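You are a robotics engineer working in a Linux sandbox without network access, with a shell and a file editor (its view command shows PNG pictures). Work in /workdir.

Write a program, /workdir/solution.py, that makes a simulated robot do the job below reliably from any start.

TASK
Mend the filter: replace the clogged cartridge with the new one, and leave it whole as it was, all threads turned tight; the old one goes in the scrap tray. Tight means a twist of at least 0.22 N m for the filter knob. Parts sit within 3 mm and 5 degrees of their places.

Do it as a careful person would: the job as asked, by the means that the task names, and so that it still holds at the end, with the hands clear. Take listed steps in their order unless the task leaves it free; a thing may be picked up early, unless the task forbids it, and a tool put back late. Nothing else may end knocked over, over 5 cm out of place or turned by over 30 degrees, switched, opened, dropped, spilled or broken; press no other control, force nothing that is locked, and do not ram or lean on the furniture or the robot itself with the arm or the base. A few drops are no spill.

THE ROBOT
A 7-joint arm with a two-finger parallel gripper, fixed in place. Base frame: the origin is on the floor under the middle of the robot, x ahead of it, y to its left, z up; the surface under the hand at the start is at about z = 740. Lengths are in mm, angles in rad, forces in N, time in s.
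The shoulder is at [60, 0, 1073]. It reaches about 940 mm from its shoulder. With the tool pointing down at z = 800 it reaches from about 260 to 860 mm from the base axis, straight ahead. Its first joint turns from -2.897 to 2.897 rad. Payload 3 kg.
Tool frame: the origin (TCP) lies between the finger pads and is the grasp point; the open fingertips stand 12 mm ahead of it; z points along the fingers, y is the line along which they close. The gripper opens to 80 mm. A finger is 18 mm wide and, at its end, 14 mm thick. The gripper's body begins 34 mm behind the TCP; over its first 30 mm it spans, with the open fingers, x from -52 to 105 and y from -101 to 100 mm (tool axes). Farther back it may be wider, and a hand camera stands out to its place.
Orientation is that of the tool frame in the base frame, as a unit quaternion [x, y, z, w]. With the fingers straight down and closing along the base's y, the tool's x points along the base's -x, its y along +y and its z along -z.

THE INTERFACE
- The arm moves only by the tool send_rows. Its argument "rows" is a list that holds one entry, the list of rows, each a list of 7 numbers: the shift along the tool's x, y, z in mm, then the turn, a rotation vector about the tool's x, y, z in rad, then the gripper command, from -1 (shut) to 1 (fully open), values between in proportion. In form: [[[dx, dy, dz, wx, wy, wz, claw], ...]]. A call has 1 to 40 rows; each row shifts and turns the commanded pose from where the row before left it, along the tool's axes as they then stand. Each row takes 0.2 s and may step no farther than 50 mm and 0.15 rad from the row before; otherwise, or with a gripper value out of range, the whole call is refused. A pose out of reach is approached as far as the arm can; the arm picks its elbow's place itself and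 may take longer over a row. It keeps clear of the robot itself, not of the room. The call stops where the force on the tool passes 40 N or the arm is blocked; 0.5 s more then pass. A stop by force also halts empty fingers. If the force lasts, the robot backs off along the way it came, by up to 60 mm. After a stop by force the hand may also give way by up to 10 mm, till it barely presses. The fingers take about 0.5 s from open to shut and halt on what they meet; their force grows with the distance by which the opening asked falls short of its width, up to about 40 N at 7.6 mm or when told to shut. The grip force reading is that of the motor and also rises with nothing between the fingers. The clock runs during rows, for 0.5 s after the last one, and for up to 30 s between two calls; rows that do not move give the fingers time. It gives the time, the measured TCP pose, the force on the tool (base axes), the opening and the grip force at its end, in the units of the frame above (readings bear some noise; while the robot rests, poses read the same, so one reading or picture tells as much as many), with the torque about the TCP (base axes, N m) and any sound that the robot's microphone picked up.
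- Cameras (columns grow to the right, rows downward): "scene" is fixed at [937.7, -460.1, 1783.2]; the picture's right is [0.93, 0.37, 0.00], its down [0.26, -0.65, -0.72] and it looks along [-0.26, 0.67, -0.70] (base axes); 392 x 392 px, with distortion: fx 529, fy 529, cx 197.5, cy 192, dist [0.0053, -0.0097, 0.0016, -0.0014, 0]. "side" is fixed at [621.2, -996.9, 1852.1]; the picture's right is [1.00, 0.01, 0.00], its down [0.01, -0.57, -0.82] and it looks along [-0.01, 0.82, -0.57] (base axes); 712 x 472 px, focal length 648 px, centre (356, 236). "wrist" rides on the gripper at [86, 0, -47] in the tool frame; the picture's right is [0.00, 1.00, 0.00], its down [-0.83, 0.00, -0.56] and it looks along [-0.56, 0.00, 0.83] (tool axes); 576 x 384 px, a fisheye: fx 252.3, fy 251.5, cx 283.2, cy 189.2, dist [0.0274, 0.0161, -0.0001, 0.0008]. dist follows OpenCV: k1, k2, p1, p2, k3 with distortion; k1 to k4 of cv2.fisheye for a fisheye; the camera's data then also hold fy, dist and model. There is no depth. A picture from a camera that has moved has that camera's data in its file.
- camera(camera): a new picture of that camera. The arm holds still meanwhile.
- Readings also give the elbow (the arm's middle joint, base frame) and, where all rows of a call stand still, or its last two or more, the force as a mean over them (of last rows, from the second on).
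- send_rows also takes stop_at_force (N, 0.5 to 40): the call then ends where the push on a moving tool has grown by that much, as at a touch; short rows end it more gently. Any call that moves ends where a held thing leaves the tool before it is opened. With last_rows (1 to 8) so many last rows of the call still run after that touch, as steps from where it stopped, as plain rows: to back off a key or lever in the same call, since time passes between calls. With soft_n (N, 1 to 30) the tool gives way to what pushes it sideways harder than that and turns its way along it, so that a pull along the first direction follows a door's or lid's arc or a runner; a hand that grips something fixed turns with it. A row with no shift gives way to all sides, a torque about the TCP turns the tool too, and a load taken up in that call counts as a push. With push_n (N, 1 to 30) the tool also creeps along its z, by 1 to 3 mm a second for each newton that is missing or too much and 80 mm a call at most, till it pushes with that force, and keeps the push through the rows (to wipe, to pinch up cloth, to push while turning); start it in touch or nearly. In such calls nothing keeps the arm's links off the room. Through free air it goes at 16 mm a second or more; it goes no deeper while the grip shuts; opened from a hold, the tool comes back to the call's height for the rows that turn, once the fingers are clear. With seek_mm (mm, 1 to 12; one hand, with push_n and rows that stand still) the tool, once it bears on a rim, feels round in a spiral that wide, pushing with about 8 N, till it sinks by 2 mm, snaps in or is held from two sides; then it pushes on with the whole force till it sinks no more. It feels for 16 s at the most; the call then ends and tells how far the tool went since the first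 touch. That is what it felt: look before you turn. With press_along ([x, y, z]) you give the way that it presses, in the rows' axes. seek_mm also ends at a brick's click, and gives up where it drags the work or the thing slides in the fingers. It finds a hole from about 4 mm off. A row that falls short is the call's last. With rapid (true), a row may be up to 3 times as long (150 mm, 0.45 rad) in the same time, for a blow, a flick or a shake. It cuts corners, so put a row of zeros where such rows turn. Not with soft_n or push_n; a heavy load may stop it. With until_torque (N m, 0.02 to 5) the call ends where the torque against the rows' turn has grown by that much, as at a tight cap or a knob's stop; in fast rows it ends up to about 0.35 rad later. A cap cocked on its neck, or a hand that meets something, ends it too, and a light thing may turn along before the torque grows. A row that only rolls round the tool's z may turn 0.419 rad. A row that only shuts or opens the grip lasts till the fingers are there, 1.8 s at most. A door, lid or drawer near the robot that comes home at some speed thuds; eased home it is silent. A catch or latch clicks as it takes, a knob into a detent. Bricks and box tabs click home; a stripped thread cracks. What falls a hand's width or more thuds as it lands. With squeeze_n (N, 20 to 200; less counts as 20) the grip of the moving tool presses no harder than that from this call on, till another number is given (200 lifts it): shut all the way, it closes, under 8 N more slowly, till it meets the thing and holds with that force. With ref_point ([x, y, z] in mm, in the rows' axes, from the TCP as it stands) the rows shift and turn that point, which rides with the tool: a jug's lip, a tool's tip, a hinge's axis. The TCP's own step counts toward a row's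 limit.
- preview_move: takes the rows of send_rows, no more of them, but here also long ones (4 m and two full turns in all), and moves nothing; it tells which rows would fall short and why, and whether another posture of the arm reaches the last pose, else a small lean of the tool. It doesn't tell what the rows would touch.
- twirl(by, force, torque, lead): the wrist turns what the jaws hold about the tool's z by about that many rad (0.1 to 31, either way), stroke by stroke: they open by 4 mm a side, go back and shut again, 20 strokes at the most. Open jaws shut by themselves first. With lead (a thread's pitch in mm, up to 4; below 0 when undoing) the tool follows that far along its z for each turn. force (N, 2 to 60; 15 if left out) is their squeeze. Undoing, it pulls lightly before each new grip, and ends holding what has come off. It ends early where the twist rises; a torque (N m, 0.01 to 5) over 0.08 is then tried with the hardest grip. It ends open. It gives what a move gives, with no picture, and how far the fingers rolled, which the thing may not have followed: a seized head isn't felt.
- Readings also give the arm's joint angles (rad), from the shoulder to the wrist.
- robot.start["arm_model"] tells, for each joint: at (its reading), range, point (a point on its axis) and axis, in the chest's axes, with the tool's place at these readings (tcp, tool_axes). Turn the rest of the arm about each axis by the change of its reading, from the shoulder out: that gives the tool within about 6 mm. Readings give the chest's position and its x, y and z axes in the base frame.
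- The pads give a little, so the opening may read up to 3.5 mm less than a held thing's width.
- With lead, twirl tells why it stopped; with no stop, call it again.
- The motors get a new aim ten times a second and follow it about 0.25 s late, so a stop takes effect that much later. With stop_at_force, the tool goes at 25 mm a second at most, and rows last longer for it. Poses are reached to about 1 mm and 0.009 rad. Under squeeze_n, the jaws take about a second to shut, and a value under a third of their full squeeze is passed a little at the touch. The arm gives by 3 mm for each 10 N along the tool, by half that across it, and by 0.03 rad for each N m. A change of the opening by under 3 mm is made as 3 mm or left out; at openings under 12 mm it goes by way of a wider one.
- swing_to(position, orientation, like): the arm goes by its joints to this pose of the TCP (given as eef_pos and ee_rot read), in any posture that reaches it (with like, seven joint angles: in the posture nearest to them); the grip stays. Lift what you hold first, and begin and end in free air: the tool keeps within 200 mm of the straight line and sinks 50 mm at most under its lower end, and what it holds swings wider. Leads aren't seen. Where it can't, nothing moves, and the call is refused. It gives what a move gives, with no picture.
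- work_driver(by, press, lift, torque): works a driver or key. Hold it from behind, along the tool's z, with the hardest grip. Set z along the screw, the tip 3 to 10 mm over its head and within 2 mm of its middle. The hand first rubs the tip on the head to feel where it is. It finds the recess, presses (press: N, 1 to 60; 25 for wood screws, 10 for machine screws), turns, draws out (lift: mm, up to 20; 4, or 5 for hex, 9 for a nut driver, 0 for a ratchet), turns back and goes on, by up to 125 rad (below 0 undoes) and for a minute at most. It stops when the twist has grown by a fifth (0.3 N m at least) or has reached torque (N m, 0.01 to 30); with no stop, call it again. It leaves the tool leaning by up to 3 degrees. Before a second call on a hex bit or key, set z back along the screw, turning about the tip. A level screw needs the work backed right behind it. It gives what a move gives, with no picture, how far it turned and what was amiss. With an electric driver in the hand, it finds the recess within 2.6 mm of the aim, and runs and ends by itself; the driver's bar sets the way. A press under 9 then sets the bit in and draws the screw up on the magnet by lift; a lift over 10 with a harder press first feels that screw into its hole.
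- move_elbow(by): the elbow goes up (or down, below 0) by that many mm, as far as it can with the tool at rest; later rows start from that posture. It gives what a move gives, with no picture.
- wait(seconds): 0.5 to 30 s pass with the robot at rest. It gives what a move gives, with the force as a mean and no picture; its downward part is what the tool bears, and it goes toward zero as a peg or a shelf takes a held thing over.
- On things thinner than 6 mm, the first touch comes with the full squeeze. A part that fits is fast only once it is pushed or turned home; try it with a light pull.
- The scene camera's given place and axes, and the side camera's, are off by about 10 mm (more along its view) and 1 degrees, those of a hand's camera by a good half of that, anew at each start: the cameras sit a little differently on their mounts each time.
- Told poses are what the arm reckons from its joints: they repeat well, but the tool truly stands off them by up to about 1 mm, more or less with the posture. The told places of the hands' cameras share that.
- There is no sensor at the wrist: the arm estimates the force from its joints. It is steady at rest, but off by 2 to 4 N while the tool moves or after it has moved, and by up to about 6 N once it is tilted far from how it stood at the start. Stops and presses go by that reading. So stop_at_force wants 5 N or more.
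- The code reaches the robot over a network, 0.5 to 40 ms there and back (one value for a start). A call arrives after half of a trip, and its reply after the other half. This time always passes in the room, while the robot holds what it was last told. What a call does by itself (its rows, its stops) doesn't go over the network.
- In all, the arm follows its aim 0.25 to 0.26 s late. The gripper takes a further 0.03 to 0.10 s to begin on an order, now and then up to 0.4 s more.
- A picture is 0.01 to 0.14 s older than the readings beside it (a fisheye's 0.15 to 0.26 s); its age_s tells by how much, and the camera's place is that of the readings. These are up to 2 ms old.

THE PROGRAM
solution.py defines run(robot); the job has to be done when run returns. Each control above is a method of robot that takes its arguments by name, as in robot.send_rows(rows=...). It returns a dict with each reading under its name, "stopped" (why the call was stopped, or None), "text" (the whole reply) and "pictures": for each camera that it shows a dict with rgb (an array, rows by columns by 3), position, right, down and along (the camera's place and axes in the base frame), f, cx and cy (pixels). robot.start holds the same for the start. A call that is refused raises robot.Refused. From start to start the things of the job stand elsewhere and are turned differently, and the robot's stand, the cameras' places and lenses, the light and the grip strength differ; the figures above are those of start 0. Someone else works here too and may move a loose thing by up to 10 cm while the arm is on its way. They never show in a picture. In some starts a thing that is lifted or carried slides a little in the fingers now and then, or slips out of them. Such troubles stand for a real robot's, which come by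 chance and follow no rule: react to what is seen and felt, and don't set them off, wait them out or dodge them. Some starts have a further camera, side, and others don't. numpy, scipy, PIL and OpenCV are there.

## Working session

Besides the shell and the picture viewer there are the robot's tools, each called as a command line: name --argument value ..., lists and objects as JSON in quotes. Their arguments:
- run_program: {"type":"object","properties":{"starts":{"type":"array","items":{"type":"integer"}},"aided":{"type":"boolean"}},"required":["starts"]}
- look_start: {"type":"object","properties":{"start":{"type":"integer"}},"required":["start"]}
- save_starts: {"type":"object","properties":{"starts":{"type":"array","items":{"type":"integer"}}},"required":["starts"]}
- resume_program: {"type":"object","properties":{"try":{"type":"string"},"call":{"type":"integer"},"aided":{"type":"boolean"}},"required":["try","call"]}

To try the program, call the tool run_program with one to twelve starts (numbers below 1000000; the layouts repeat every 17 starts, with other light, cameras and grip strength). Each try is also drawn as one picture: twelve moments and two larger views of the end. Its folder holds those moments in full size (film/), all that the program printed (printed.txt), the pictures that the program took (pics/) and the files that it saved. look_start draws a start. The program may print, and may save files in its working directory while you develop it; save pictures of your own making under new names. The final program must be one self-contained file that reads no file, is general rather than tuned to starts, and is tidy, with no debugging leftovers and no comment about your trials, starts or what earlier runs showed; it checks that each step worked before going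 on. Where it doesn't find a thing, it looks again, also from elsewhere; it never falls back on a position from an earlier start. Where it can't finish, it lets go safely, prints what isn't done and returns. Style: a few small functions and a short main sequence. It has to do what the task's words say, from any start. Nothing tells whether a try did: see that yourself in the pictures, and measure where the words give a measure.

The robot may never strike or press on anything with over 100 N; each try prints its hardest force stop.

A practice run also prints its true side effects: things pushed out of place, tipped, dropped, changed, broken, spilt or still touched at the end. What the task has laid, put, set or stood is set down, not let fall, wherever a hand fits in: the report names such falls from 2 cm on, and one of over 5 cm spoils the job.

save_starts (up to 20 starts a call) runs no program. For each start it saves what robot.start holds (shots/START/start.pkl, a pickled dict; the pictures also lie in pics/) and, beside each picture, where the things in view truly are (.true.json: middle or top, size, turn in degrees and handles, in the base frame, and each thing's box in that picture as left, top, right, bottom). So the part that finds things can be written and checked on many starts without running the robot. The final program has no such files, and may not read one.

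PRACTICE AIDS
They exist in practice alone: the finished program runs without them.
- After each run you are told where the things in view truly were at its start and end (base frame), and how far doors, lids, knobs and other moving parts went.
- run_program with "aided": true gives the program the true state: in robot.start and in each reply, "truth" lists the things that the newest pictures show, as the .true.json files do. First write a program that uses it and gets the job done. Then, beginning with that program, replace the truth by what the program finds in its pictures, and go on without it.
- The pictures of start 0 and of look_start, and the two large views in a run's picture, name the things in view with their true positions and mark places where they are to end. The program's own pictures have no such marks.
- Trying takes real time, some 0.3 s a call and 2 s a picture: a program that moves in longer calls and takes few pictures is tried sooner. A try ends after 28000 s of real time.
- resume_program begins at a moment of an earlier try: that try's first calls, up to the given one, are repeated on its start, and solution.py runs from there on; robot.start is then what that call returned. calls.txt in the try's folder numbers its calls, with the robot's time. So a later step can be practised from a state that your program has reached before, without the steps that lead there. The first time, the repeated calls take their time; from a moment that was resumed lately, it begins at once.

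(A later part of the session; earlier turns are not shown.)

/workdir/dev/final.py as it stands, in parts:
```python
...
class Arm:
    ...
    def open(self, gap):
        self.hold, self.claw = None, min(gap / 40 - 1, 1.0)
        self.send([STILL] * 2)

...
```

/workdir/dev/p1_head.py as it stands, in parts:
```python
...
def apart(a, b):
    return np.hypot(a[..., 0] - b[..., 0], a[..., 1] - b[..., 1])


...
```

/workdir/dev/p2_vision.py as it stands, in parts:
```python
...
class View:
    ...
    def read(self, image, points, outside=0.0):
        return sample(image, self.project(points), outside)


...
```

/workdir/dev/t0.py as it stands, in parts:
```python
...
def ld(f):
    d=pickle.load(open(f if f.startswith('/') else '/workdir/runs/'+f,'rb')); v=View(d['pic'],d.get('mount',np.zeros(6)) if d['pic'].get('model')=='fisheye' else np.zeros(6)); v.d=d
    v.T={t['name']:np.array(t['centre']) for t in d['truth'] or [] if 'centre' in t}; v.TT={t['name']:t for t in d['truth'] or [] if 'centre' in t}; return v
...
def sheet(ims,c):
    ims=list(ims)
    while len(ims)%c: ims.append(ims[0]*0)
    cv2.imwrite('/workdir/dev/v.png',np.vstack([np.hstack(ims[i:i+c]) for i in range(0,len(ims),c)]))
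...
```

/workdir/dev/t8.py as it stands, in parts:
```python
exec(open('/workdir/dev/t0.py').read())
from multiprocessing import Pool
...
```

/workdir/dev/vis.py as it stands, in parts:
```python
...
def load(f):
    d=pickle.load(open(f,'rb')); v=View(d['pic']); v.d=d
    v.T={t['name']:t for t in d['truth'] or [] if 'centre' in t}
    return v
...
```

```bash
cd /workdir/dev && cat p4_job.py && cat shim.py && cat ed.py t0.py sum.py
```

```text
# ---------------------------------------------------------------- finding

def fixed_views(arm):
    return [arm.look(camera) for camera in ("scene", "side") if camera in arm.robot.start["pictures"]]


def filter_guesses(arm):
    """Places where the filter may be: first from the fixed cameras, then all round the robot."""
    found = [guess for view in fixed_views(arm)
             for guess in spot(view, WHOLE_FILTER, at(SHOULDER, LID_TOP), 950)]
    yield from (place for _, place in sorted(found, key=lambda guess: -guess[0])[:3])
    for angle in azimuth(arm.pos) + np.array([0, -0.5, -1, -1.5, 0.5, 1]):
        yield at(SHOULDER + 680 * heading(angle), LID_TOP)


def overview(bench, place):
    """A picture of the table around place, from high up."""
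    bench.arm.travel(bench.viewpoint(place - 170 * heading(azimuth(place)), TABLE + 390))
    return bench.arm.look()


def calibrate_on_lid(bench, lid):
    """Look at the lid from several poses to learn where the wrist camera truly is."""
    arm, yaw = bench.arm, azimuth(lid)
    views, lids = [], []
    for back, left, height, turn in ((0, 0, 128, 0), (0, 0, 48, 0), (60, 0, 58, 0), (20, 60, 68, 0),
                                     (20, -60, 68, 0), (0, 0, 68, -1.4), (0, 0, 68, 1.6),
                                     (0, 0, 68, 3.1)):
        pos = at(lid, LID_TOP + height) - back * heading(yaw) + left * heading(yaw + np.pi / 2)
        (arm.move if views else arm.travel)(Pose(pos, yaw + turn))
        views.append(arm.look())
        found = spot(views[-1], KNOBBED_LID, lid, 130, least=0.4)
        if not found or views[1:] and apart(found[0][1], lid) > 30:
            raise Trouble("the filter's lid is not where it was seen")
        lids.append(found[0][1])
        lid = lids[0]
    mount, axis, share = calibrate(views, lids)
    if share < 0.8:
        raise Trouble("the views of the lid do not agree")
    arm.mount, bench.axis, bench.spout = mount, axis, spout_heading(views, axis)


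def survey(bench):
    """Find the filter, calibrate the wrist camera, and map the table with tray and cartridge."""
    bench.arm.open(80)
    for guess in filter_guesses(bench.arm):
        view = overview(bench, guess)
        found = spot(view, WHOLE_FILTER, guess, 290, least=0.35)
        if found:
            break
    else:
        raise Trouble("the filter is not to be seen")
    bench.table = TableMap(view, found[0][1])
    calibrate_on_lid(bench, found[0][1])
    view = overview(bench, bench.axis)
    bench.table = TableMap(view, bench.axis)
    bench.tray = search(bench, "scrap tray", bench.axis, lambda v: spot_tray(v, bench.axis, 520), view)
    top = at(bench.axis, TABLE + bench.new.height)
    bench.new.top = search(bench, bench.new.name, top, lambda v: measure(v, NEW_CAP, top, 380), view)


def search(bench, name, centre, find, view=None):
    """What find gives for the view at hand, or else for views from over and around centre."""
    found = view and find(view)
    offsets = [0 * UP] + [170 * heading(azimuth(centre) + a) for a in (np.pi, 1.7, -1.7, 2.4, -2.4)]
    for offset in offsets:
        if found is not None:
            break
        bench.arm.travel(bench.viewpoint(centre + offset, TRAVEL + (40 if offset.any() else 0)))
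        found = find(bench.arm.look())
    if found is None:
        raise Trouble(f"the {name} is not to be seen")
    return found


def find_filter(bench, view):
    """Note where the open filter's axis now is."""
    shape, z = [(BARE_RING, RING_TOP), (FILLED_RING, RING_TOP), (LID, LID_TOP)][len(bench.stack)]
    centre = at(bench.axis, z)
    bench.axis = search(bench, "filter", centre, lambda v: measure(v, shape, centre, 130), view)


def find_part(bench, part, view=None):
    """Note where the part's top now is, and whether it is on the rod."""
    centre = bench.axis if part in bench.stack else part.top
    shape, z = (KNOBBED_LID, LID_TOP) if part is bench.knob else (part.shape, part.home)

    def find(view):
        if apart(centre, bench.axis) < 40:
            axis = measure(view, shape, at(bench.axis, z), 130)
            if axis is not None:
                bench.axis = axis
                bench.stack += [] if part in bench.stack else [part]
                return at(axis, part.home)
        if part not in bench.stack:
            return measure(view, part.shape, at(centre, TABLE + part.height), 200)
        return None

    part.top = search(bench, part.name, centre, find, view)


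def check_hold(arm, view):
    """See how the held part sits in the fingers, since it may have slid."""
    hold = arm.hold
    if hold.part.shape is KNOB:
        return
    best, most = None, 0.45
    for slide, swing in [(s, w) for s in (0, 4, 8, -4, -8) for w in (0, -0.15, 0.15)]:
        lean = lean_of(arm.yaw, arm.tilt - hold.tilt + swing)
        pose, share = fit(view, hold.part.shape, np.r_[arm.held_top() - slide * UP, lean[:2]],
                          (2, 2, 2, 0.05, 0.05))
        if share > most + 0.05:
            best, most = pose, share
        if most > 0.75:
            break
    if best is not None:
        hold.offset = (best[:3] - arm.pos) @ arm.axes * [1, 0, 1]
        hold.tilt = arm.tilt - best[3:] @ lean_of(arm.yaw, 1)[:2]


# ---------------------------------------------------------------- handling

def approach(bench, part, tilts):
    """Bring the open fingers round a part, looking once more from just above it."""
    arm = bench.arm
    arm.open(part.width + PLAY)
    for _ in range(4):
        aim = part.top
        pose = bench.plan(part, aim - part.depth * UP, 0 * UP, tilts)
        arm.travel(pose.at(aim[2] + 50))
        find_part(bench, part, arm.look())
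        if np.linalg.norm(part.top - aim) < 8 and arm.pos[2] < aim[2] + 55:
            break
    else:
        raise Trouble(f"the {part.name} does not stay in view")
    pose.pos = part.top - part.depth * UP
    arm.move(pose.at(aim[2] + 28), within=1.0)
    if arm.lower(pose, pose.pos[2]):
        raise Trouble(f"the fingers met something beside the {part.name}")


def grasp(bench, part):
    arm = bench.arm
    arm.shut(SQUEEZE)
    if not part.width - 5 < arm.gap < part.width + 3:
        raise Trouble(f"the fingers missed the {part.name}")
    arm.hold = Hold(part, (part.top - arm.pos) @ arm.axes * [1, 0, 1], arm.tilt)
    if part in bench.stack:
        bench.stack.remove(part)
    arm.rise()


def pick(bench, part):
    approach(bench, part, np.radians(np.arange(-50, 51, 5)))
    grasp(bench, part)


def carry(bench, top):
    """Take the held part over top and see how it is held; gives the picture from there."""
    arm = bench.arm
    arm.travel(bench.plan(arm.hold.part, top, arm.hold.offset, [arm.hold.tilt]).at(TRAVEL))
    view = arm.look()
    check_hold(arm, view)
    return view


def upright_over(arm, top):
    """The pose at the present yaw that has the held part upright with its top at top."""
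    pose = Pose(top, arm.yaw, arm.hold.tilt)
    pose.pos = top - pose.axes @ arm.hold.offset
    return pose


def release(arm):
    part = arm.hold.part
    part.top = arm.held_top()
    arm.open(part.width + PLAY)
    arm.move(arm.pose().at(arm.pos[2] + 45), step=15, within=6)


def stand(bench, floor):
    """Set the held part down on floor, over which it hangs, and let go."""
    arm, part = bench.arm, bench.arm.hold.part
    pose = upright_over(arm, floor + part.height * UP)
    arm.travel(pose.at(pose.pos[2] + 20))
    if not arm.lower(pose, pose.pos[2] - 15, pose.pos[2]) or arm.pos[2] > pose.pos[2] + 12:
        raise Trouble(f"the {part.name} did not come to rest where it should")
    release(arm)


def park(bench):
    part = bench.arm.hold.part
    floor = bench.free_spot(part)
    carry(bench, floor + part.height * UP)
    stand(bench, floor)


def put_on_rod(bench):
    """Lower the held part over the rod as far as it goes by its weight, and let go."""
    arm, part = bench.arm, bench.arm.hold.part
    for _ in range(4):
        aim = bench.axis
        view = carry(bench, at(aim, part.home))
        if part is bench.knob:
            arm.move(arm.pose().at(LID_TOP + 65))
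            view = arm.look()
        find_filter(bench, view)
        if apart(bench.axis, aim) < 8 and apart(arm.held_top(), aim) < 15:
            break
    else:
        raise Trouble("the filter does not stay in view")
    pose = upright_over(arm, at(bench.axis, part.home))
    arm.move(pose.at(pose.pos[2] + ROD_TOP + part.height + 10 - part.home), step=15, within=0.8)
    for _ in range(3):
        arm.lower(pose, pose.pos[2] - 6, pose.pos[2])
        if arm.held_top()[2] > part.home + 3:
            check_hold(arm, arm.look())
        if arm.held_top()[2] < part.home + 3:
            break
        if arm.feel_in() and part is bench.knob and arm.held_top()[2] < part.home + 10:
            break
        pose.pos = at(arm.pos, pose.pos[2])
    else:
        raise Trouble(f"the {part.name} does not go down on the rod")
    release(arm)


def assemble(bench, part):
    """Fetch a part, put it on the rod, and see that it is there."""
    find_part(bench, part)
    pick(bench, part)
    put_on_rod(bench)
    find_part(bench, part)
    if part not in bench.stack:
        raise Trouble(f"the {part.name} is not on the rod")


def unscrew(bench):
    """Undo the knob and lift it off."""
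    arm, knob = bench.arm, bench.knob
    approach(bench, knob, [0.0])
    for _ in range(4):
        arm.twirl(by=-25, lead=-PITCH)
        if "come off" in arm.stopped:
            break
    else:
        raise Trouble("the knob does not come off")
    knob.top, knob.home, bench.wound = arm.pos + knob.depth * UP, KNOB_TOP + THREAD, 0.0
    grasp(bench, knob)


def screw_down(bench):
    """Run the knob down its thread till it meets the lid."""
    arm = bench.arm
    approach(bench, bench.knob, [0.0])
    for _ in range(4):
        bench.wound += arm.twirl(by=14, lead=PITCH, torque=0.15)
        if arm.stopped:
            break
    if not arm.stopped or bench.wound / (2 * np.pi) * PITCH < 0.7 * THREAD:
        unscrew(bench)
        raise Trouble("the knob did not take the thread")
    bench.knob.home = KNOB_TOP
    bench.knob.top[2] = KNOB_TOP


def tighten(bench):
    """Turn the knob tight, bearing down on it so that the loose filter does not turn along."""
    arm = bench.arm
    approach(bench, bench.knob, [0.0])
    start, twists = arm.pose(), [0.0]
    for _ in range(16):
        if arm.yaw < start.yaw - 1.0:
            arm.move(start, within=1)
        arm.shut(200)
        arm.send([(0, 0, 2, 0, 0, 0)] * 5 + [(0, 0, 0, 0, 0, 0.025)] * 4 + [STILL] * 2)
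        held = arm.twist
        arm.send([(0, 0, -5, 0, 0, 0)] * 2)
        arm.open(bench.knob.width + PLAY)
        twists.append(held - arm.twist)
        if np.mean(twists[-2:]) > TIGHT:
            return
    raise Trouble("the knob does not get tight")


# ---------------------------------------------------------------- the job

def take_knob_off(bench):
    find_part(bench, bench.knob)
    if bench.knob in bench.stack:
        unscrew(bench)
        park(bench)


def take_housing_off(bench):
    find_part(bench, bench.housing)
    if bench.housing in bench.stack:
        pick(bench, bench.housing)
        park(bench)


def scrap_old_cartridge(bench):
    find_part(bench, bench.old)
    pick(bench, bench.old)
    for _ in range(4):
        aim = bench.tray
        view = carry(bench, at(aim, TRAY_FLOOR + bench.old.height))
        bench.tray = search(bench, "scrap tray", aim, lambda v: spot_tray(v, aim, 300), view)
        if apart(bench.arm.held_top(), bench.tray) < 15:
            return stand(bench, at(bench.tray, TRAY_FLOOR))
    raise Trouble("the scrap tray does not stay in view")


def fit_new_cartridge(bench):
    assemble(bench, bench.new)


def put_housing_on(bench):
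    assemble(bench, bench.housing)


def screw_knob_on(bench):
    if not bench.wound:
        assemble(bench, bench.knob)
    screw_down(bench)
    tighten(bench)


def free_hand(bench):
    """Put down whatever is held and take the open hand up out of the way."""
    arm = bench.arm
    if arm.hold:
        arm.rise()
        park(bench)
    if arm.claw == -1:
        arm.open(arm.gap + PLAY)
    arm.rise()


def persist(bench, step):
    """Do a step, afresh after each trouble; tells whether it got done."""
    for attempt in range(ATTEMPTS):
        try:
            bench.variety = max(attempt - 1, 0)
            if attempt:
                free_hand(bench)
            step(bench)
            return True
        except (Trouble, bench.arm.robot.Refused) as trouble:
            print(f"{step.__name__.replace('_', ' ')}: {trouble}")
    return False


def run(robot):
    bench = Bench(Arm(robot))
    steps = [survey, take_knob_off, take_housing_off, scrap_old_cartridge, fit_new_cartridge,
             put_housing_on, screw_knob_on]
    while steps and persist(bench, steps[0]):
        steps.pop(0)
    persist(bench, free_hand)
    if steps:
        print("Not done:", ", ".join(step.__name__.replace("_", " ") for step in steps))
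    else:
        print("The filter has its new cartridge and is closed tight; the old one is in the tray.")


# ======== development shim ========
import pickle as _pk, traceback as _tb, time as _time, builtins as _bi
_log=open('log.txt','w')
def _w(*a):
    _bi.print(*a,file=_log); _log.flush()
def print(*a):
    _bi.print(*a); _w('PRINT',*a)
np.set_printoptions(precision=2,suppress=True,linewidth=200)
_SH={'filter knob':'K','clear filter housing':'H','clogged cartridge':'O','cartridge':'N','scrap tray':'T'}
class _Proxy:
    def __init__(s,r): s.r=r; s.start=r.start; s.Refused=r.Refused; s.n=0; s.last=r.start
    def __getattr__(s,name):
        f=getattr(s.r,name)
        def g(**kw):
            s.n+=1
            try: r=f(**kw)
            except s.Refused as e: _w('REFUSED',name,e); raise
            o={k:v for k,v in kw.items() if k!='rows'}
            if 'rows' in kw: R=np.array(kw['rows'][0]); o=f"{len(R)}r {R[:,:3].sum(0).round(1)} c{R[-1,6]:.2f} {o or ''}"
            if name=='preview_move': _w('  #%d preview'%s.n,r['text']); return r
            extra=[l for l in r['text'].split('\n') if not l.startswith(('mean force','t:','eef_pos','ee_rot','wrist_','finger_','joint','elbow','chest','truth')) and l.strip() and name!='camera' and (r['stopped'] or '~~')[:20] not in l]
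            if name=='camera': _w('  #%d'%s.n,'camera',kw['camera'])
            else: s.last=r; _w('  #%d'%s.n,name[:4],o,'t%.1f'%r['t'],r['eef_pos'],'F',r['wrist_force'],'Tz',r['wrist_torque'][2],'gap',r['finger_gap'],'STOP '+r['stopped'].replace('the force on the tool changed by as much as was asked','touch').split('; the commanded')[0][:150] if r['stopped'] else '',' | '.join(extra)[:300])
            if name=='camera':
                pic=r['pictures'][kw['camera']]
                _pk.dump(dict(pic=pic,truth=r.get('truth'),p=np.array(s.last['eef_pos']),R=Rotation.from_quat(s.last['ee_rot']).as_matrix(),gap=s.last['finger_gap'],mount=_B[0].arm.mount if _B else np.zeros(6)),open('c%03d.pkl'%s.n,'wb'))
                if r.get('truth'): _w('     TRUE',' '.join('%s%s y%s t%s'%(_SH[t['name']],t['centre'],t.get('yaw'),t.get('tilt')) for t in r['truth'] if t['name'] in _SH and 'centre' in t))
            return r
        return g
_B=[]
def _dump():
    b=_B[0]; parts={k:getattr(b,k) for k in ('knob','housing','old','new')}; name=lambda p:[k for k,v in parts.items() if v is p][0]; h=b.arm.hold
    _pk.dump(dict(parts={k:{a:x for a,x in p.__dict__.items() if a!='shape'} for k,p in parts.items()},stack=[name(p) for p in b.stack],axis=b.axis,spout=b.spout,tray=b.tray,wound=b.wound,
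        table=b.table and b.table.__dict__,mount=b.arm.mount,claw=b.arm.claw,hold=h and (name(h.part),h.offset,h.tilt)),open('state%03d.st'%b.arm.robot.n,'wb'))
def _restore(robot,f):
    d=_pk.load(open(f,'rb')); b=Bench(Arm(_Proxy(robot)))
    for k,p in d['parts'].items(): getattr(b,k).__dict__.update(p)
    b.stack=[getattr(b,k) for k in d['stack']]; b.axis,b.spout,b.tray=d['axis'],d['spout'],d['tray']
    b.wound=d.get('wound',0.0); b.table=TableMap.__new__(TableMap); b.table.__dict__.update(d['table']); b.arm.mount=d['mount']; b.arm.claw=d['claw']
    if d['hold']: b.arm.hold=Hold(getattr(b,d['hold'][0]),*d['hold'][1:])
    return b
def _short(x):
    if isinstance(x,(Part,)): return x.name
    if isinstance(x,Shape): return [k for k,v in globals().items() if v is x][0]
    if isinstance(x,(Bench,Arm,View,list)) or callable(x): return '.'
    if isinstance(x,np.ndarray) and x.size>8: return '[..]'
    if isinstance(x,Pose): return 'Pose(%s yaw-az %.0f tilt %.0f)'%(x.pos.round(1),np.degrees(x.yaw-azimuth(x.pos)),np.degrees(x.tilt))
    if isinstance(x,tuple): return '('+','.join(_short(y) for y in x)+')'
    return str(x)
def _wrap(f,enter=False,after=None):
    import functools
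    @functools.wraps(f)
    def g(*a,**k):
        if enter: _w('>>',f.__name__,*[_short(x) for x in a]); _dump()
        r=f(*a,**k)
        if not enter: _w('   =',f.__name__,*[_short(x) for x in a],'->',_short(r),after(*a) if after else '')
        return r
    return g
for _n in 'survey take_knob_off take_housing_off scrap_old_cartridge fit_new_cartridge put_housing_on screw_knob_on screw_down tighten unscrew free_hand park put_on_rod stand grasp stand_up check_on_filter inspect'.split():
    if _n in globals(): globals()[_n]=_wrap(globals()[_n],True)
for _n in 'measure calibrate spot_tray spout_heading measure_fallen'.split():
    if _n in globals(): globals()[_n]=_wrap(globals()[_n])
check_hold=_wrap(check_hold,after=lambda arm,*a:'offset %s tilt %.1f'%(arm.hold.offset,np.degrees(arm.hold.tilt)))
Bench.plan=_wrap(Bench.plan); Bench.free_spot=_wrap(Bench.free_spot)
_init=Bench.__init__
def _i(s,arm): _init(s,arm); _B.append(s)
Bench.__init__=_i
_run=run
def run(robot):
    t=_time.time()
    try: _run(_Proxy(robot))
    except Exception: _w(_tb.format_exc()); raise
    finally: _w('real %.0f s, cpu %.0f'%(_time.time()-t,_time.process_time()))
H='/workdir/dev/p1_head.py'; V='/workdir/dev/p2_vision.py'; A='/workdir/dev/p3_arm.py'; J='/workdir/dev/p4_job.py'; S='/workdir/dev/shim.py'
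def sub(f,a,b):
    p=open(f).read(); assert p.count(a)==1,(f,a,p.count(a)); open(f,'w').write(p.replace(a,b))
def between(f,a,b,new):
    p=open(f).read(); assert p.count(a)==1,(f,a,p.count(a)); i=p.index(a); j=p.index(b,i+1) if b else len(p); open(f,'w').write(p[:i]+new+p[j:])
import pickle,glob,json,time,sys
exec(open('/workdir/dev/final.py').read())
sys.path.insert(0,'/workdir/dev'); from mont import tile
np.set_printoptions(precision=1,suppress=True,linewidth=200)
def ld(f):
    d=pickle.load(open(f if f.startswith('/') else '/workdir/runs/'+f,'rb')); v=View(d['pic'],d.get('mount',np.zeros(6)) if d['pic'].get('model')=='fisheye' else np.zeros(6)); v.d=d
    v.T={t['name']:np.array(t['centre']) for t in d['truth'] or [] if 'centre' in t}; v.TT={t['name']:t for t in d['truth'] or [] if 'centre' in t}; return v
def save(ims,cols=3,sc=1): cv2.imwrite('/workdir/dev/v.png',tile(ims,cols,int(576*sc),int(384*sc)))
def bgr(v): return np.ascontiguousarray(v.d['pic']['rgb'][:,:,::-1])
def grey(m): return np.repeat((m*255).astype(np.uint8)[...,None],3,2)
def zoomto(v,im,c,h=75,n=300):
    u=v.project(np.array(c,float)); r=np.linalg.norm(v.project(np.array(c,float)+h*v.axes[:,0])-u); k=n/2/r
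    return cv2.warpAffine(im,np.array([[k,0,n/2-u[0]*k],[0,k,n/2-u[1]*k]]),(n,n),flags=cv2.INTER_CUBIC)
def sheet(ims,c):
    ims=list(ims)
    while len(ims)%c: ims.append(ims[0]*0)
    cv2.imwrite('/workdir/dev/v.png',np.vstack([np.hstack(ims[i:i+c]) for i in range(0,len(ims),c)]))
def shares(v,shape,top,up):
    return [round(float(mark_scores(v,Shape(shape.profile,[m]),np.array([top],float),up)[0]),2) for m in shape.marks]
import sys,glob,re
for d in sorted(sum([glob.glob('/workdir/runs/%s*'%a) for a in sys.argv[1:]],[]),key=lambda d:(d.split('/')[-1][:3],int(d.split('start')[1].split('_')[0]))):
    L=open(d+'/log.txt').read().split('\n'); o=[]; step=''; tw=[]; prev=None
    for i,l in enumerate(L):
        if l.startswith('>>') and l.endswith(' .') and not re.search('park|put_on_rod|free_hand',l): step=l.split()[1]
        if 'left the tool' in l or ('STOP' in l and not re.search('touch|come off|twist at|it sank',l)): o.append('   '+l.strip()[:220])
        if 'seek_mm' in l: o.append('   seek %s %s'%(step,l[l.index('STOP'):][:170] if 'STOP' in l else l))
        if l.startswith('PRINT') and 'closed tight' not in l: o.append('  '+l)
        m=re.search(r'check_hold.*offset \[(.*)\] tilt (\S+)',l)
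        if m: o.append('H %s:%s/%s'%(step[:9],','.join('%.1f'%float(x) for x in m.group(1).split()[::2]),m.group(2)))
        if 'Traceback' in l or 'REFUSED' in l: o.append(l)
        if step=='tighten' and ' send ' in l:
            tz=float(re.search(r'Tz (\S+)',l).group(1))
            if re.search(r' 1\dr .*c-1',l): prev=tz
            elif prev is not None and 'c0.' in l: tw.append(round(prev-tz,2)); prev=None
    print(d.split('/')[-1],L[-2],'twists',tw)
    print('   '+' '.join(x[2:] for x in o if x[0]=='H'))
    for x in o:
        if x[0]!='H': print(x)
```

```bash
cd /workdir/dev && ls ../runs | tail -30 | tr '\n' ' '; ls ../runs/014_start21 | tr '\n' ' '; ls ../shots/3 ../shots/3/pics; cat ../shots/3/pics/*scene*.true.json | head -c 3500; echo; sed -n 1,140p ../runs/014_start21/log.txt | grep -v TRUE | cut -c1-190
```

```text
012_start3 012_start4 012_start8 012_start9 013_start1 013_start10 013_start11 013_start12 013_start14 013_start15 013_start16 013_start17 013_start2 013_start5 013_start6 013_start7 014_start18 014_start19 014_start20 014_start21 014_start22 014_start23 014_start24 014_start25 014_start26 014_start27 014_start28 014_start6 015_start23 016_start0 c002.pkl c003.pkl c005.pkl c008.pkl c010.pkl c012.pkl c014.pkl c016.pkl c018.pkl c020.pkl c022.pkl c025.pkl c029.pkl c033.pkl c043.pkl c053.pkl c057.pkl c063.pkl c071.pkl c075.pkl c082.pkl c091.pkl c096.pkl c102.pkl c110.pkl c112.pkl c116.pkl c122.pkl c131.pkl c133.pkl c137.pkl c143.pkl c145.pkl c151.pkl c155.pkl c159.pkl c164.pkl c168.pkl c179.pkl calls.txt film film.png log.txt pics printed.txt solution.py state000.st state025.st state029.st state038.st state040.st state043.st state050.st state059.st state061.st state063.st state068.st state078.st state082.st state088.st state098.st state100.st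 state110.st state118.st state120.st state131.st state139.st state141.st state164.st state173.st state197.st ../shots/3:
pics
start.pkl

../shots/3/pics:
000_scene.json
000_scene.png
000_scene.true.json
000_side.json
000_side.png
000_side.true.json
000_wrist.json
000_wrist.png
000_wrist.true.json
{"time_s": 0.0, "things": [{"name": "cartridge", "centre": [902.0, 17.0, 789.0], "size": [44.0, 42.0, 98.0], "yaw": -39.0, "tilt": 0, "foot_top_z": [740.0, 838.0], "box": [238, 291, 262, 336]}, {"name": "clear filter housing", "centre": [774.0, 159.0, 818.0], "size": [58.0, 58.0, 108.0], "yaw": -45.0, "tilt": 0, "foot_top_z": [764.0, 872.0], "box": [193, 223, 220, 268]}, {"name": "filter knob", "centre": [774.0, 159.0, 883.0], "size": [38.0, 36.0, 22.0], "yaw": -45.0, "tilt": 0, "foot_top_z": [872.0, 894.0], "box": [198, 218, 216, 233]}, {"name": "clogged cartridge", "centre": [774.0, 159.0, 813.0], "size": [44.0, 42.0, 98.0], "yaw": -45.0, "tilt": 0, "foot_top_z": [764.0, 862.0], "box": [197, 238, 216, 268]}, {"name": "scrap tray", "top": [586.0, 429.0, 744.0], "size": [134.0, 104.0], "yaw": -77.0}, {"name": "scrap tray", "centre": [586.0, 429.0, 752.0], "size": [140.0, 110.0, 25.0], "yaw": -77.0, "tilt": 0, "foot_top_z": [740.0, 765.0], "box": [141, 162, 182, 200]}]}
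>> survey .
  #1 send 2r [0. 0. 0.] c1.00  t1.0 [385.1, 332.9, 1067.7] F [0.0, 0.0, 0.1] Tz -0.01 gap 79.9  
  #2 camera scene
  #3 camera side
  #4 send 10r [-117.5 -141.   -62.3] c1.00  t3.7 [527.5, 214.7, 1129.8] F [-1.4, 1.3, -0.1] Tz -0.04 gap 79.9  
  #5 camera wrist
  #6 send 11r [-192.5    1.1  121.8] c1.00  t6.7 [701.5, 296.7, 1007.8] F [-0.8, 0.5, -2.0] Tz 0.03 gap 79.9  
  #7 send 4r [-0.2 -0.8  7.8] c1.00  t8.1 [702.6, 296.3, 1000.6] F [-0.4, 0.9, 0.3] Tz -0.12 gap 79.9  
  #8 camera wrist
  #9 send 6r [ 0.7 -0.  80.6] c1.00  t9.9 [702.0, 295.7, 919.8] F [-0.8, 1.4, 0.9] Tz -0.03 gap 79.9  
  #10 camera wrist
  #11 send 6r [ 59.9   0.2 -10.1] c1.00  t11.8 [647.0, 270.6, 929.7] F [-0.3, 1.2, 0.0] Tz 0.05 gap 79.9  
  #12 camera wrist
  #13 send 6r [-40.5  60.1 -10.3] c1.00  t13.6 [658.5, 342.5, 940.3] F [-1.1, -0.2, -1.4] Tz 0.2 gap 79.9  
  #14 camera wrist
  #15 send 8r [   0.2 -120.4    0.4] c1.00  t15.9 [709.6, 233.3, 939.8] F [-0.4, 1.3, 0.2] Tz 0.06 gap 79.9  
  #16 camera wrist
  #17 send 18r [19.4 54.8 -0.2] c1.00  t20.2 [702.1, 295.8, 939.8] F [0.6, -0.8, 0.7] Tz 0.17 gap 79.9  
  #18 camera wrist
  #19 send 34r [-0.   0.1 -0.2] c1.00  t27.6 [702.2, 295.6, 940.2] F [-0.4, 0.9, -1.1] Tz 0.06 gap 79.9  
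  #20 camera wrist
  #21 send 19r [-0.3 -0.3  0.2] c1.00  t32.1 [702.1, 295.8, 939.9] F [-0.1, 1.4, 0.9] Tz 0.18 gap 79.9  
  #22 camera wrist
   = calibrate . . -> ([ 2.48 -0.13  7.94 -0.    0.    0.01],[703.48 300.58 872.  ],0.9870466321243523) 
   = spout_heading . [703.48 300.58 872.  ] -> [ 0.98 -0.21  0.  ] 
  #23 send 6r [  0.1  -0.2 -68.1] c1.00  t34.1 [701.6, 295.4, 1008.0] F [-0.5, 1.0, 0.7] Tz 0.15 gap 79.9  
  #24 send 34r [  -5.6  107.  -122.1] c1.00  t41.4 [549.7, 229.1, 1129.3] F [0.2, 0.8, -0.8] Tz 0.12 gap 79.9  
  #25 camera wrist
   = spot_tray . [703.48 300.58 872.  ] 520 -> [479.58 460.71 762.  ] 
   = measure . NEW_CAP [703.48 300.58 838.  ] 380 -> [859.43 261.97 838.  ] 
>> take_knob_off .
  #26 send 40r [-161.7   -0.4  115.2] c1.00 {'stop_at_force': 7} t50.1 [694.8, 296.7, 1012.4] F [-0.9, 0.4, -0.2] Tz 0.04 gap 79.9  
  #27 send 2r [-8.1 -0.   5.8] c1.00 {'stop_at_force': 7} t51.1 [701.9, 300.4, 1006.3] F [-1.8, -0.6, 0.2] Tz 0.24 gap 79.9  
  #28 send 4r [-1.5 -0.5 -1.7] c1.00  t52.4 [703.6, 300.6, 1008.1] F [-2.3, 1.0, 0.5] Tz 0.05 gap 79.9  
  #29 camera wrist
   = measure . KNOBBED_LID [703.48 300.58 872.  ] 130 -> [703.54 300.37 872.  ] 
>> unscrew .
  #30 send 2r [0. 0. 0.] c0.48  t53.7 [703.6, 300.6, 1008.1] F [-2.3, 0.9, 0.5] Tz 0.05 gap 59.0  
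   = plan . knob [703.54 300.37 888.  ] [0. 0. 0.] . -> Pose([703.5 300.4 888. ] yaw-az 0 tilt 0) 
  #31 send 13r [ 0.  -0.2 64.1] c0.48 {'stop_at_force': 7} t56.8 [703.6, 300.7, 944.6] F [0.9, 2.2, 0.6] Tz 0.1 gap 59.0  
  #32 send 4r [ 0.2 -0.3  0.6] c0.48  t58.2 [703.6, 300.7, 944.7] F [0.1, 2.0, 1.2] Tz 0.12 gap 59.0  
  #33 camera wrist
   = measure . KNOBBED_LID [703.54 300.37 872.  ] 130 -> [703.34 300.58 872.  ] 
  #34 send 4r [ 0.4  0.  22.7] c0.48  t59.6 [703.2, 300.2, 921.7] F [-0.6, 0.9, -0.8] Tz 0.04 gap 59.0  
  #35 send 12r [-0.4  0.3 33.7] c0.48 {'stop_at_force': 7} t62.6 [703.2, 300.0, 888.0] F [-0.8, 0.6, 0.9] Tz -0.07 gap 59.0  
  #36 twir {'force': 30, 'by': -25, 'lead': -1.0} t131.2 [703.2, 300.6, 891.6] F [1.3, 1.1, 0.0] Tz -0.04 gap 54.7  fingers rolled: -16.232 | strokes: 6
  #37 twir {'force': 30, 'by': -25, 'lead': -1.0} t206.4 [703.2, 300.3, 895.7] F [-0.5, 0.5, -0.8] Tz 0.05 gap 54.7  fingers rolled: -15.708 | strokes: 6
  #38 twir {'force': 30, 'by': -25, 'lead': -1.0} t238.3 [703.1, 300.8, 902.3] F [-0.8, 0.6, -0.5] Tz 0.27 gap 35.6 STOP it has come off its thread and is still held fingers rolled: -6.283 |
>> grasp . knob
  #39 send 2r [0. 0. 0.] c-1.00 {'squeeze_n': 35} t239.2 [703.1, 300.8, 902.1] F [-0.7, 0.7, -0.5] Tz 0.27 gap 35.6  
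  #40 send 11r [   0.9    0.8 -105.9] c-1.00  t242.0 [702.7, 300.4, 1007.8] F [-0.8, 0.7, -0.9] Tz 0.01 gap 35.6  
>> park .
   = free_spot . knob -> [639.48 124.58 740.  ] 
   = plan . knob [639.48 124.58 762.  ] [ 0.05  0.   -6.2 ] . -> Pose([639.5 124.6 755.8] yaw-az 0 tilt -0) 
  #41 send 40r [49.2 74.3 -0.5] c-1.00  t250.5 [639.8, 124.8, 1006.5] F [0.5, 3.7, -0.2] Tz 0.16 gap 35.6  
  #42 send 2r [0. 0. 0.] c-1.00  t251.5 [639.8, 125.0, 1007.2] F [-0.4, 3.7, -0.4] Tz 0.22 gap 35.6  
  #43 camera wrist
   = check_hold . . -> None offset [ 0.05  0.   -6.2 ] tilt -0.5
>> stand . [639.48 124.58 740.  ]
  #44 send 40r [ -1.7  -0.4 196.9] c-1.00 {'stop_at_force': 7} t260.1 [638.7, 124.4, 811.4] F [-0.2, 1.4, 1.4] Tz 0.13 gap 35.6  
  #45 send 7r [-0.2 -0.1 34.5] c-1.00 {'stop_at_force': 7} t262.0 [637.5, 124.6, 776.9] F [-0.6, 0.4, 1.2] Tz 0.04 gap 35.6  
  #46 send 4r [-1.9 -0.4  1.1] c-1.00  t263.4 [639.6, 124.7, 775.8] F [-0.6, 1.7, 0.1] Tz 0.08 gap 35.6  
  #47 send 12r [-0.1 -0.1 35. ] c-1.00 {'stop_at_force': 7} t265.4 [639.7, 124.7, 758.9] F [-0.1, 1.2, 0.9] Tz -0.08 gap 35.6 STOP stopped in row 8: touch 
  #48 send 7r [ 0.1 -0.1 18.1] c-1.00 {'stop_at_force': 7} t266.5 [639.8, 124.6, 758.9] F [-0.4, 1.5, 0.6] Tz -0.03 gap 35.6 STOP stopped in row 3: touch 
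  #49 send 2r [0. 0. 0.] c0.48  t267.6 [639.9, 124.7, 758.9] F [-0.3, 2.4, -0.2] Tz 0.0 gap 58.7  
  #50 send 6r [  0.5   0.  -45. ] c0.48  t269.4 [639.4, 124.4, 803.3] F [-0.9, -0.8, -0.7] Tz 0.1 gap 58.7  
>> take_housing_off .
  #51 send 10r [   2.4    0.2 -204.7] c0.48  t271.9 [638.9, 125.2, 1008.0] F [-1.1, 2.0, 0.1] Tz 0.16 gap 58.7  
  #52 send 10r [-114.4  147.2   -1. ] c0.48  t274.4 [703.2, 300.5, 1008.1] F [-1.4, 1.0, -0.2] Tz -0.05 gap 58.7  
  #53 camera wrist
   = measure . LID [703.34 300.58 872.  ] 130 -> [702.98 300.47 872.  ] 
  #54 send 2r [0. 0. 0.] c1.00  t275.5 [703.2, 300.5, 1008.2] F [-1.4, 1.0, -0.2] Tz -0.07 gap 79.9  
   = plan . housing [702.98 300.47 864.  ] [0. 0. 0.] [..] -> Pose([703.  300.5 864. ] yaw-az 0 tilt 0) 
  #55 send 18r [ 0.4  0.  86.2] c1.00 {'stop_at_force': 7} t279.7 [703.2, 301.1, 922.0] F [-1.2, 0.8, 1.4] Tz 0.19 gap 79.9  
  #56 send 4r [ 0.5 -0.5 -0. ] c1.00  t281.1 [703.6, 300.1, 922.0] F [-2.1, 0.7, 1.2] Tz 0.17 gap 79.9  
  #57 camera wrist
   = measure . LID [702.98 300.47 872.  ] 130 -> [703.05 300.91 872.  ] 
  #58 send 4r [ 0.   0.9 22. ] c1.00  t282.5 [702.6, 300.8, 900.5] F [-1.1, 0.3, -0.4] Tz 0.28 gap 79.9  
  #59 send 13r [-0.5 -0.  36.5] c1.00 {'stop_at_force': 7} t285.7 [702.8, 300.7, 863.6] F [-0.4, -0.9, 1.6] Tz 0.08 gap 79.9  
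>> grasp . housing
  #60 send 2r [0. 0. 0.] c-1.00 {'squeeze_n': 35} t287.3 [702.7, 300.6, 863.4] F [-0.6, 0.6, 1.3] Tz 0.07 gap 56.5  
  #61 send 13r [  -0.2    0.5 -144.6] c-1.00  t290.5 [702.1, 301.3, 1009.0] F [-1.1, 0.0, -3.6] Tz 0.08 gap 56.5  
>> park .
   = free_spot . housing -> [519.48 256.58 740.  ] 
   = plan . housing [519.48 256.58 848.  ] [-0.46  0.   -8.6 ] . -> Pose([519.1 256.4 839.4] yaw-az 0 tilt 0) 
  #62 send 10r [183.6  42.5   0.9] c-1.00  t293.0 [519.3, 255.8, 1007.2] F [0.7, 1.3, -0.4] Tz 0.17 gap 56.5  
  #63 camera wrist
   = check_hold . . -> None offset [-0.85  0.   -9.11] tilt 0.0
>> stand . [519.48 256.58 740.  ]
  #64 send 30r [  0.6   0.7 148.3] c-1.00 {'stop_at_force': 7} t299.6 [519.6, 256.0, 860.6] F [-0.9, 0.8, 1.7] Tz 0.08 gap 56.5  
  #65 send 4r [0.7 0.6 1.7] c-1.00  t301.0 [518.7, 255.9, 858.9] F [-0.1, 1.0, 0.9] Tz -0.05 gap 56.5  
  #66 send 12r [-0.2  0.2 35. ] c-1.00 {'stop_at_force': 7} t303.3 [518.5, 257.0, 839.6] F [-0.7, 1.2, 2.4] Tz 0.01 gap 56.5 STOP stopped in row 9: touch 
  #67 send 2r [0. 0. 0.] c1.00  t304.4 [518.5, 257.0, 839.6] F [-0.3, 1.4, 2.2] Tz 0.0 gap 79.6  
  #68 send 6r [  0.2   0.1 -45. ] c1.00  t306.2 [518.5, 256.2, 884.5] F [-0.3, 0.7, -1.2] Tz 0.14 gap 79.6  
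>> scrap_old_cartridge .
  #69 send 8r [   0.7    0.3 -123.5] c1.00  t308.3 [517.5, 257.0, 1008.1] F [-0.7, 0.1, -0.9] Tz 0.01 gap 79.6  
  #70 send 10r [-184.8  -46.9    0.3] c1.00  t310.9 [703.2, 300.1, 1007.7] F [-0.7, 0.5, -0.2] Tz 0.04 gap 79.6  
  #71 camera wrist
   = measure . OLD_CAP [703.05 300.91 862.  ] 130 -> [703.53 300.75 862.  ] 
  #72 send 2r [0. 0. 0.] c0.65  t312.1 [703.2, 300.1, 1007.7] F [-1.1, 2.0, -0.6] Tz -0.01 gap 65.5  
   = plan . clogged cartridge [703.53 300.75 856.  ] [0. 0. 0.] [..] -> Pose([703.5 300.8 856. ] yaw-az 0 tilt 0) 
  #73 send 20r [-0.7  0.5 95.7] c0.65 {'stop_at_force': 7} t316.8 [703.2, 300.6, 911.7] F [-0.6, 1.1, 1.6] Tz 0.01 gap 65.5  
  #74 send 4r [-0.4 -0.  -0.3] c0.65  t318.1 [703.1, 300.6, 911.7] F [-0.6, 1.0, 1.7] Tz 0.0 gap 65.5  
  #75 camera wrist
   = measure . OLD_CAP [703.53 300.75 862.  ] 130 -> [703.34 300.95 862.  ] 
  #76 send 4r [-0.4  0.2 21.7] c0.65  t319.6 [703.5, 300.6, 890.2] F [-1.8, 0.2, 1.6] Tz 0.03 gap 65.5  
  #77 send 4r [-0.   0.4  0.2] c0.65  t320.9 [703.6, 300.7, 890.3] F [-1.7, 1.5, 0.1] Tz 0.12 gap 65.5  
  #78 send 12r [ 0.1  0.4 34.3] c0.65 {'stop_at_force': 7} t323.9 [704.1, 301.2, 855.0] F [-1.0, 0.8, -0.3] Tz 0.01 gap 65.5  
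>> grasp . clogged cartridge
  #79 send 2r [0. 0. 0.] c-1.00 {'squeeze_n': 35} t325.0 [704.1, 301.2, 855.1] F [-0.9, 0.8, -0.3] Tz 0.03 gap 42.5  
  #80 send 14r [   0.4   -0.1 -152.9] c-1.00  t328.4 [704.1, 300.6, 1008.1] F [-0.8, 1.4, -1.5] Tz 0.27 gap 42.5  
   = plan . clogged cartridge [479.58 460.71 842.  ] [ 0.81  0.   -6.9 ] . -> Pose([480.1 461.3 835.1] yaw-az 0 tilt -0) 
  #81 send 13r [ 90.5 258.5   0.1] c-1.00  t331.5 [479.5, 461.1, 1008.8] F [0.5, 1.0, -2.6] Tz 0.19 gap 42.5  
  #82 camera wrist
   = check_hold . . -> None offset [ 0.63  0.   -7.72] tilt 0.4
   = spot_tray . [479.58 460.71 762.  ] 300 -> [477.71 466.97 762.  ] 
>> stand . [477.71 466.97 744.  ]
  #83 send 4r [-3.8  5.3  0.8] c-1.00  t332.9 [478.5, 467.6, 1007.8] F [0.7, -0.1, 0.2] Tz 0.0 gap 42.1  
  #84 send 31r [  1.9   0.3 153.5] c-1.00 {'stop_at_force': 7} t339.7 [477.7, 466.2, 852.7] F [-1.2, 1.2, 0.3] Tz 0.02 gap 42.1  
```

```bash
cd /workdir/dev && cat > t9.py <<'E'
exec(open('/workdir/dev/t0.py').read())
ims=[]
for d in sorted(glob.glob('/workdir/runs/014_*'))+sorted(glob.glob('/workdir/runs/013_*')):
    st=sorted(glob.glob(d+'/state*.st'))[1]; s=pickle.load(open(st,'rb'))
    n=int(st[-6:-3]); v=ld(d+'/c%03d.pkl'%max(int(f[-7:-4]) for f in glob.glob(d+'/c*.pkl') if int(f[-7:-4])<=n))
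    cells=s['table']['cells']; rgb=np.stack([v.read(v.rgb[...,k],cells) for k in (2,1,0)],-1)
    rgb[s['table']['room']==0]=rgb[s['table']['room']==0]*0.6+[0,0,90]
    im=np.ascontiguousarray(rgb.clip(0,255).astype(np.uint8)[::-1,::-1]); im=cv2.resize(im,(331,331))
    px=lambda p:(int(165-(p[1]-s['axis'][1])*1.5/4),int(165-(p[0]-s['axis'][0])*1.5/4))
    cv2.circle(im,px(s['axis']),23,(0,255,0)); cv2.circle(im,px(s['tray']),33,(0,255,255)); cv2.circle(im,px(s['parts']['new']['top']),8,(255,0,0))
    cv2.putText(im,'%s T%d N%d'%(d.split('start')[1],apart(s['axis'],s['tray']),apart(s['axis'],s['parts']['new']['top'])),(2,12),0,0.45,(255,255,255))
    ims.append(im)
sheet(ims[:20],5)
E
python t9.py
```

```text
(no output)
```

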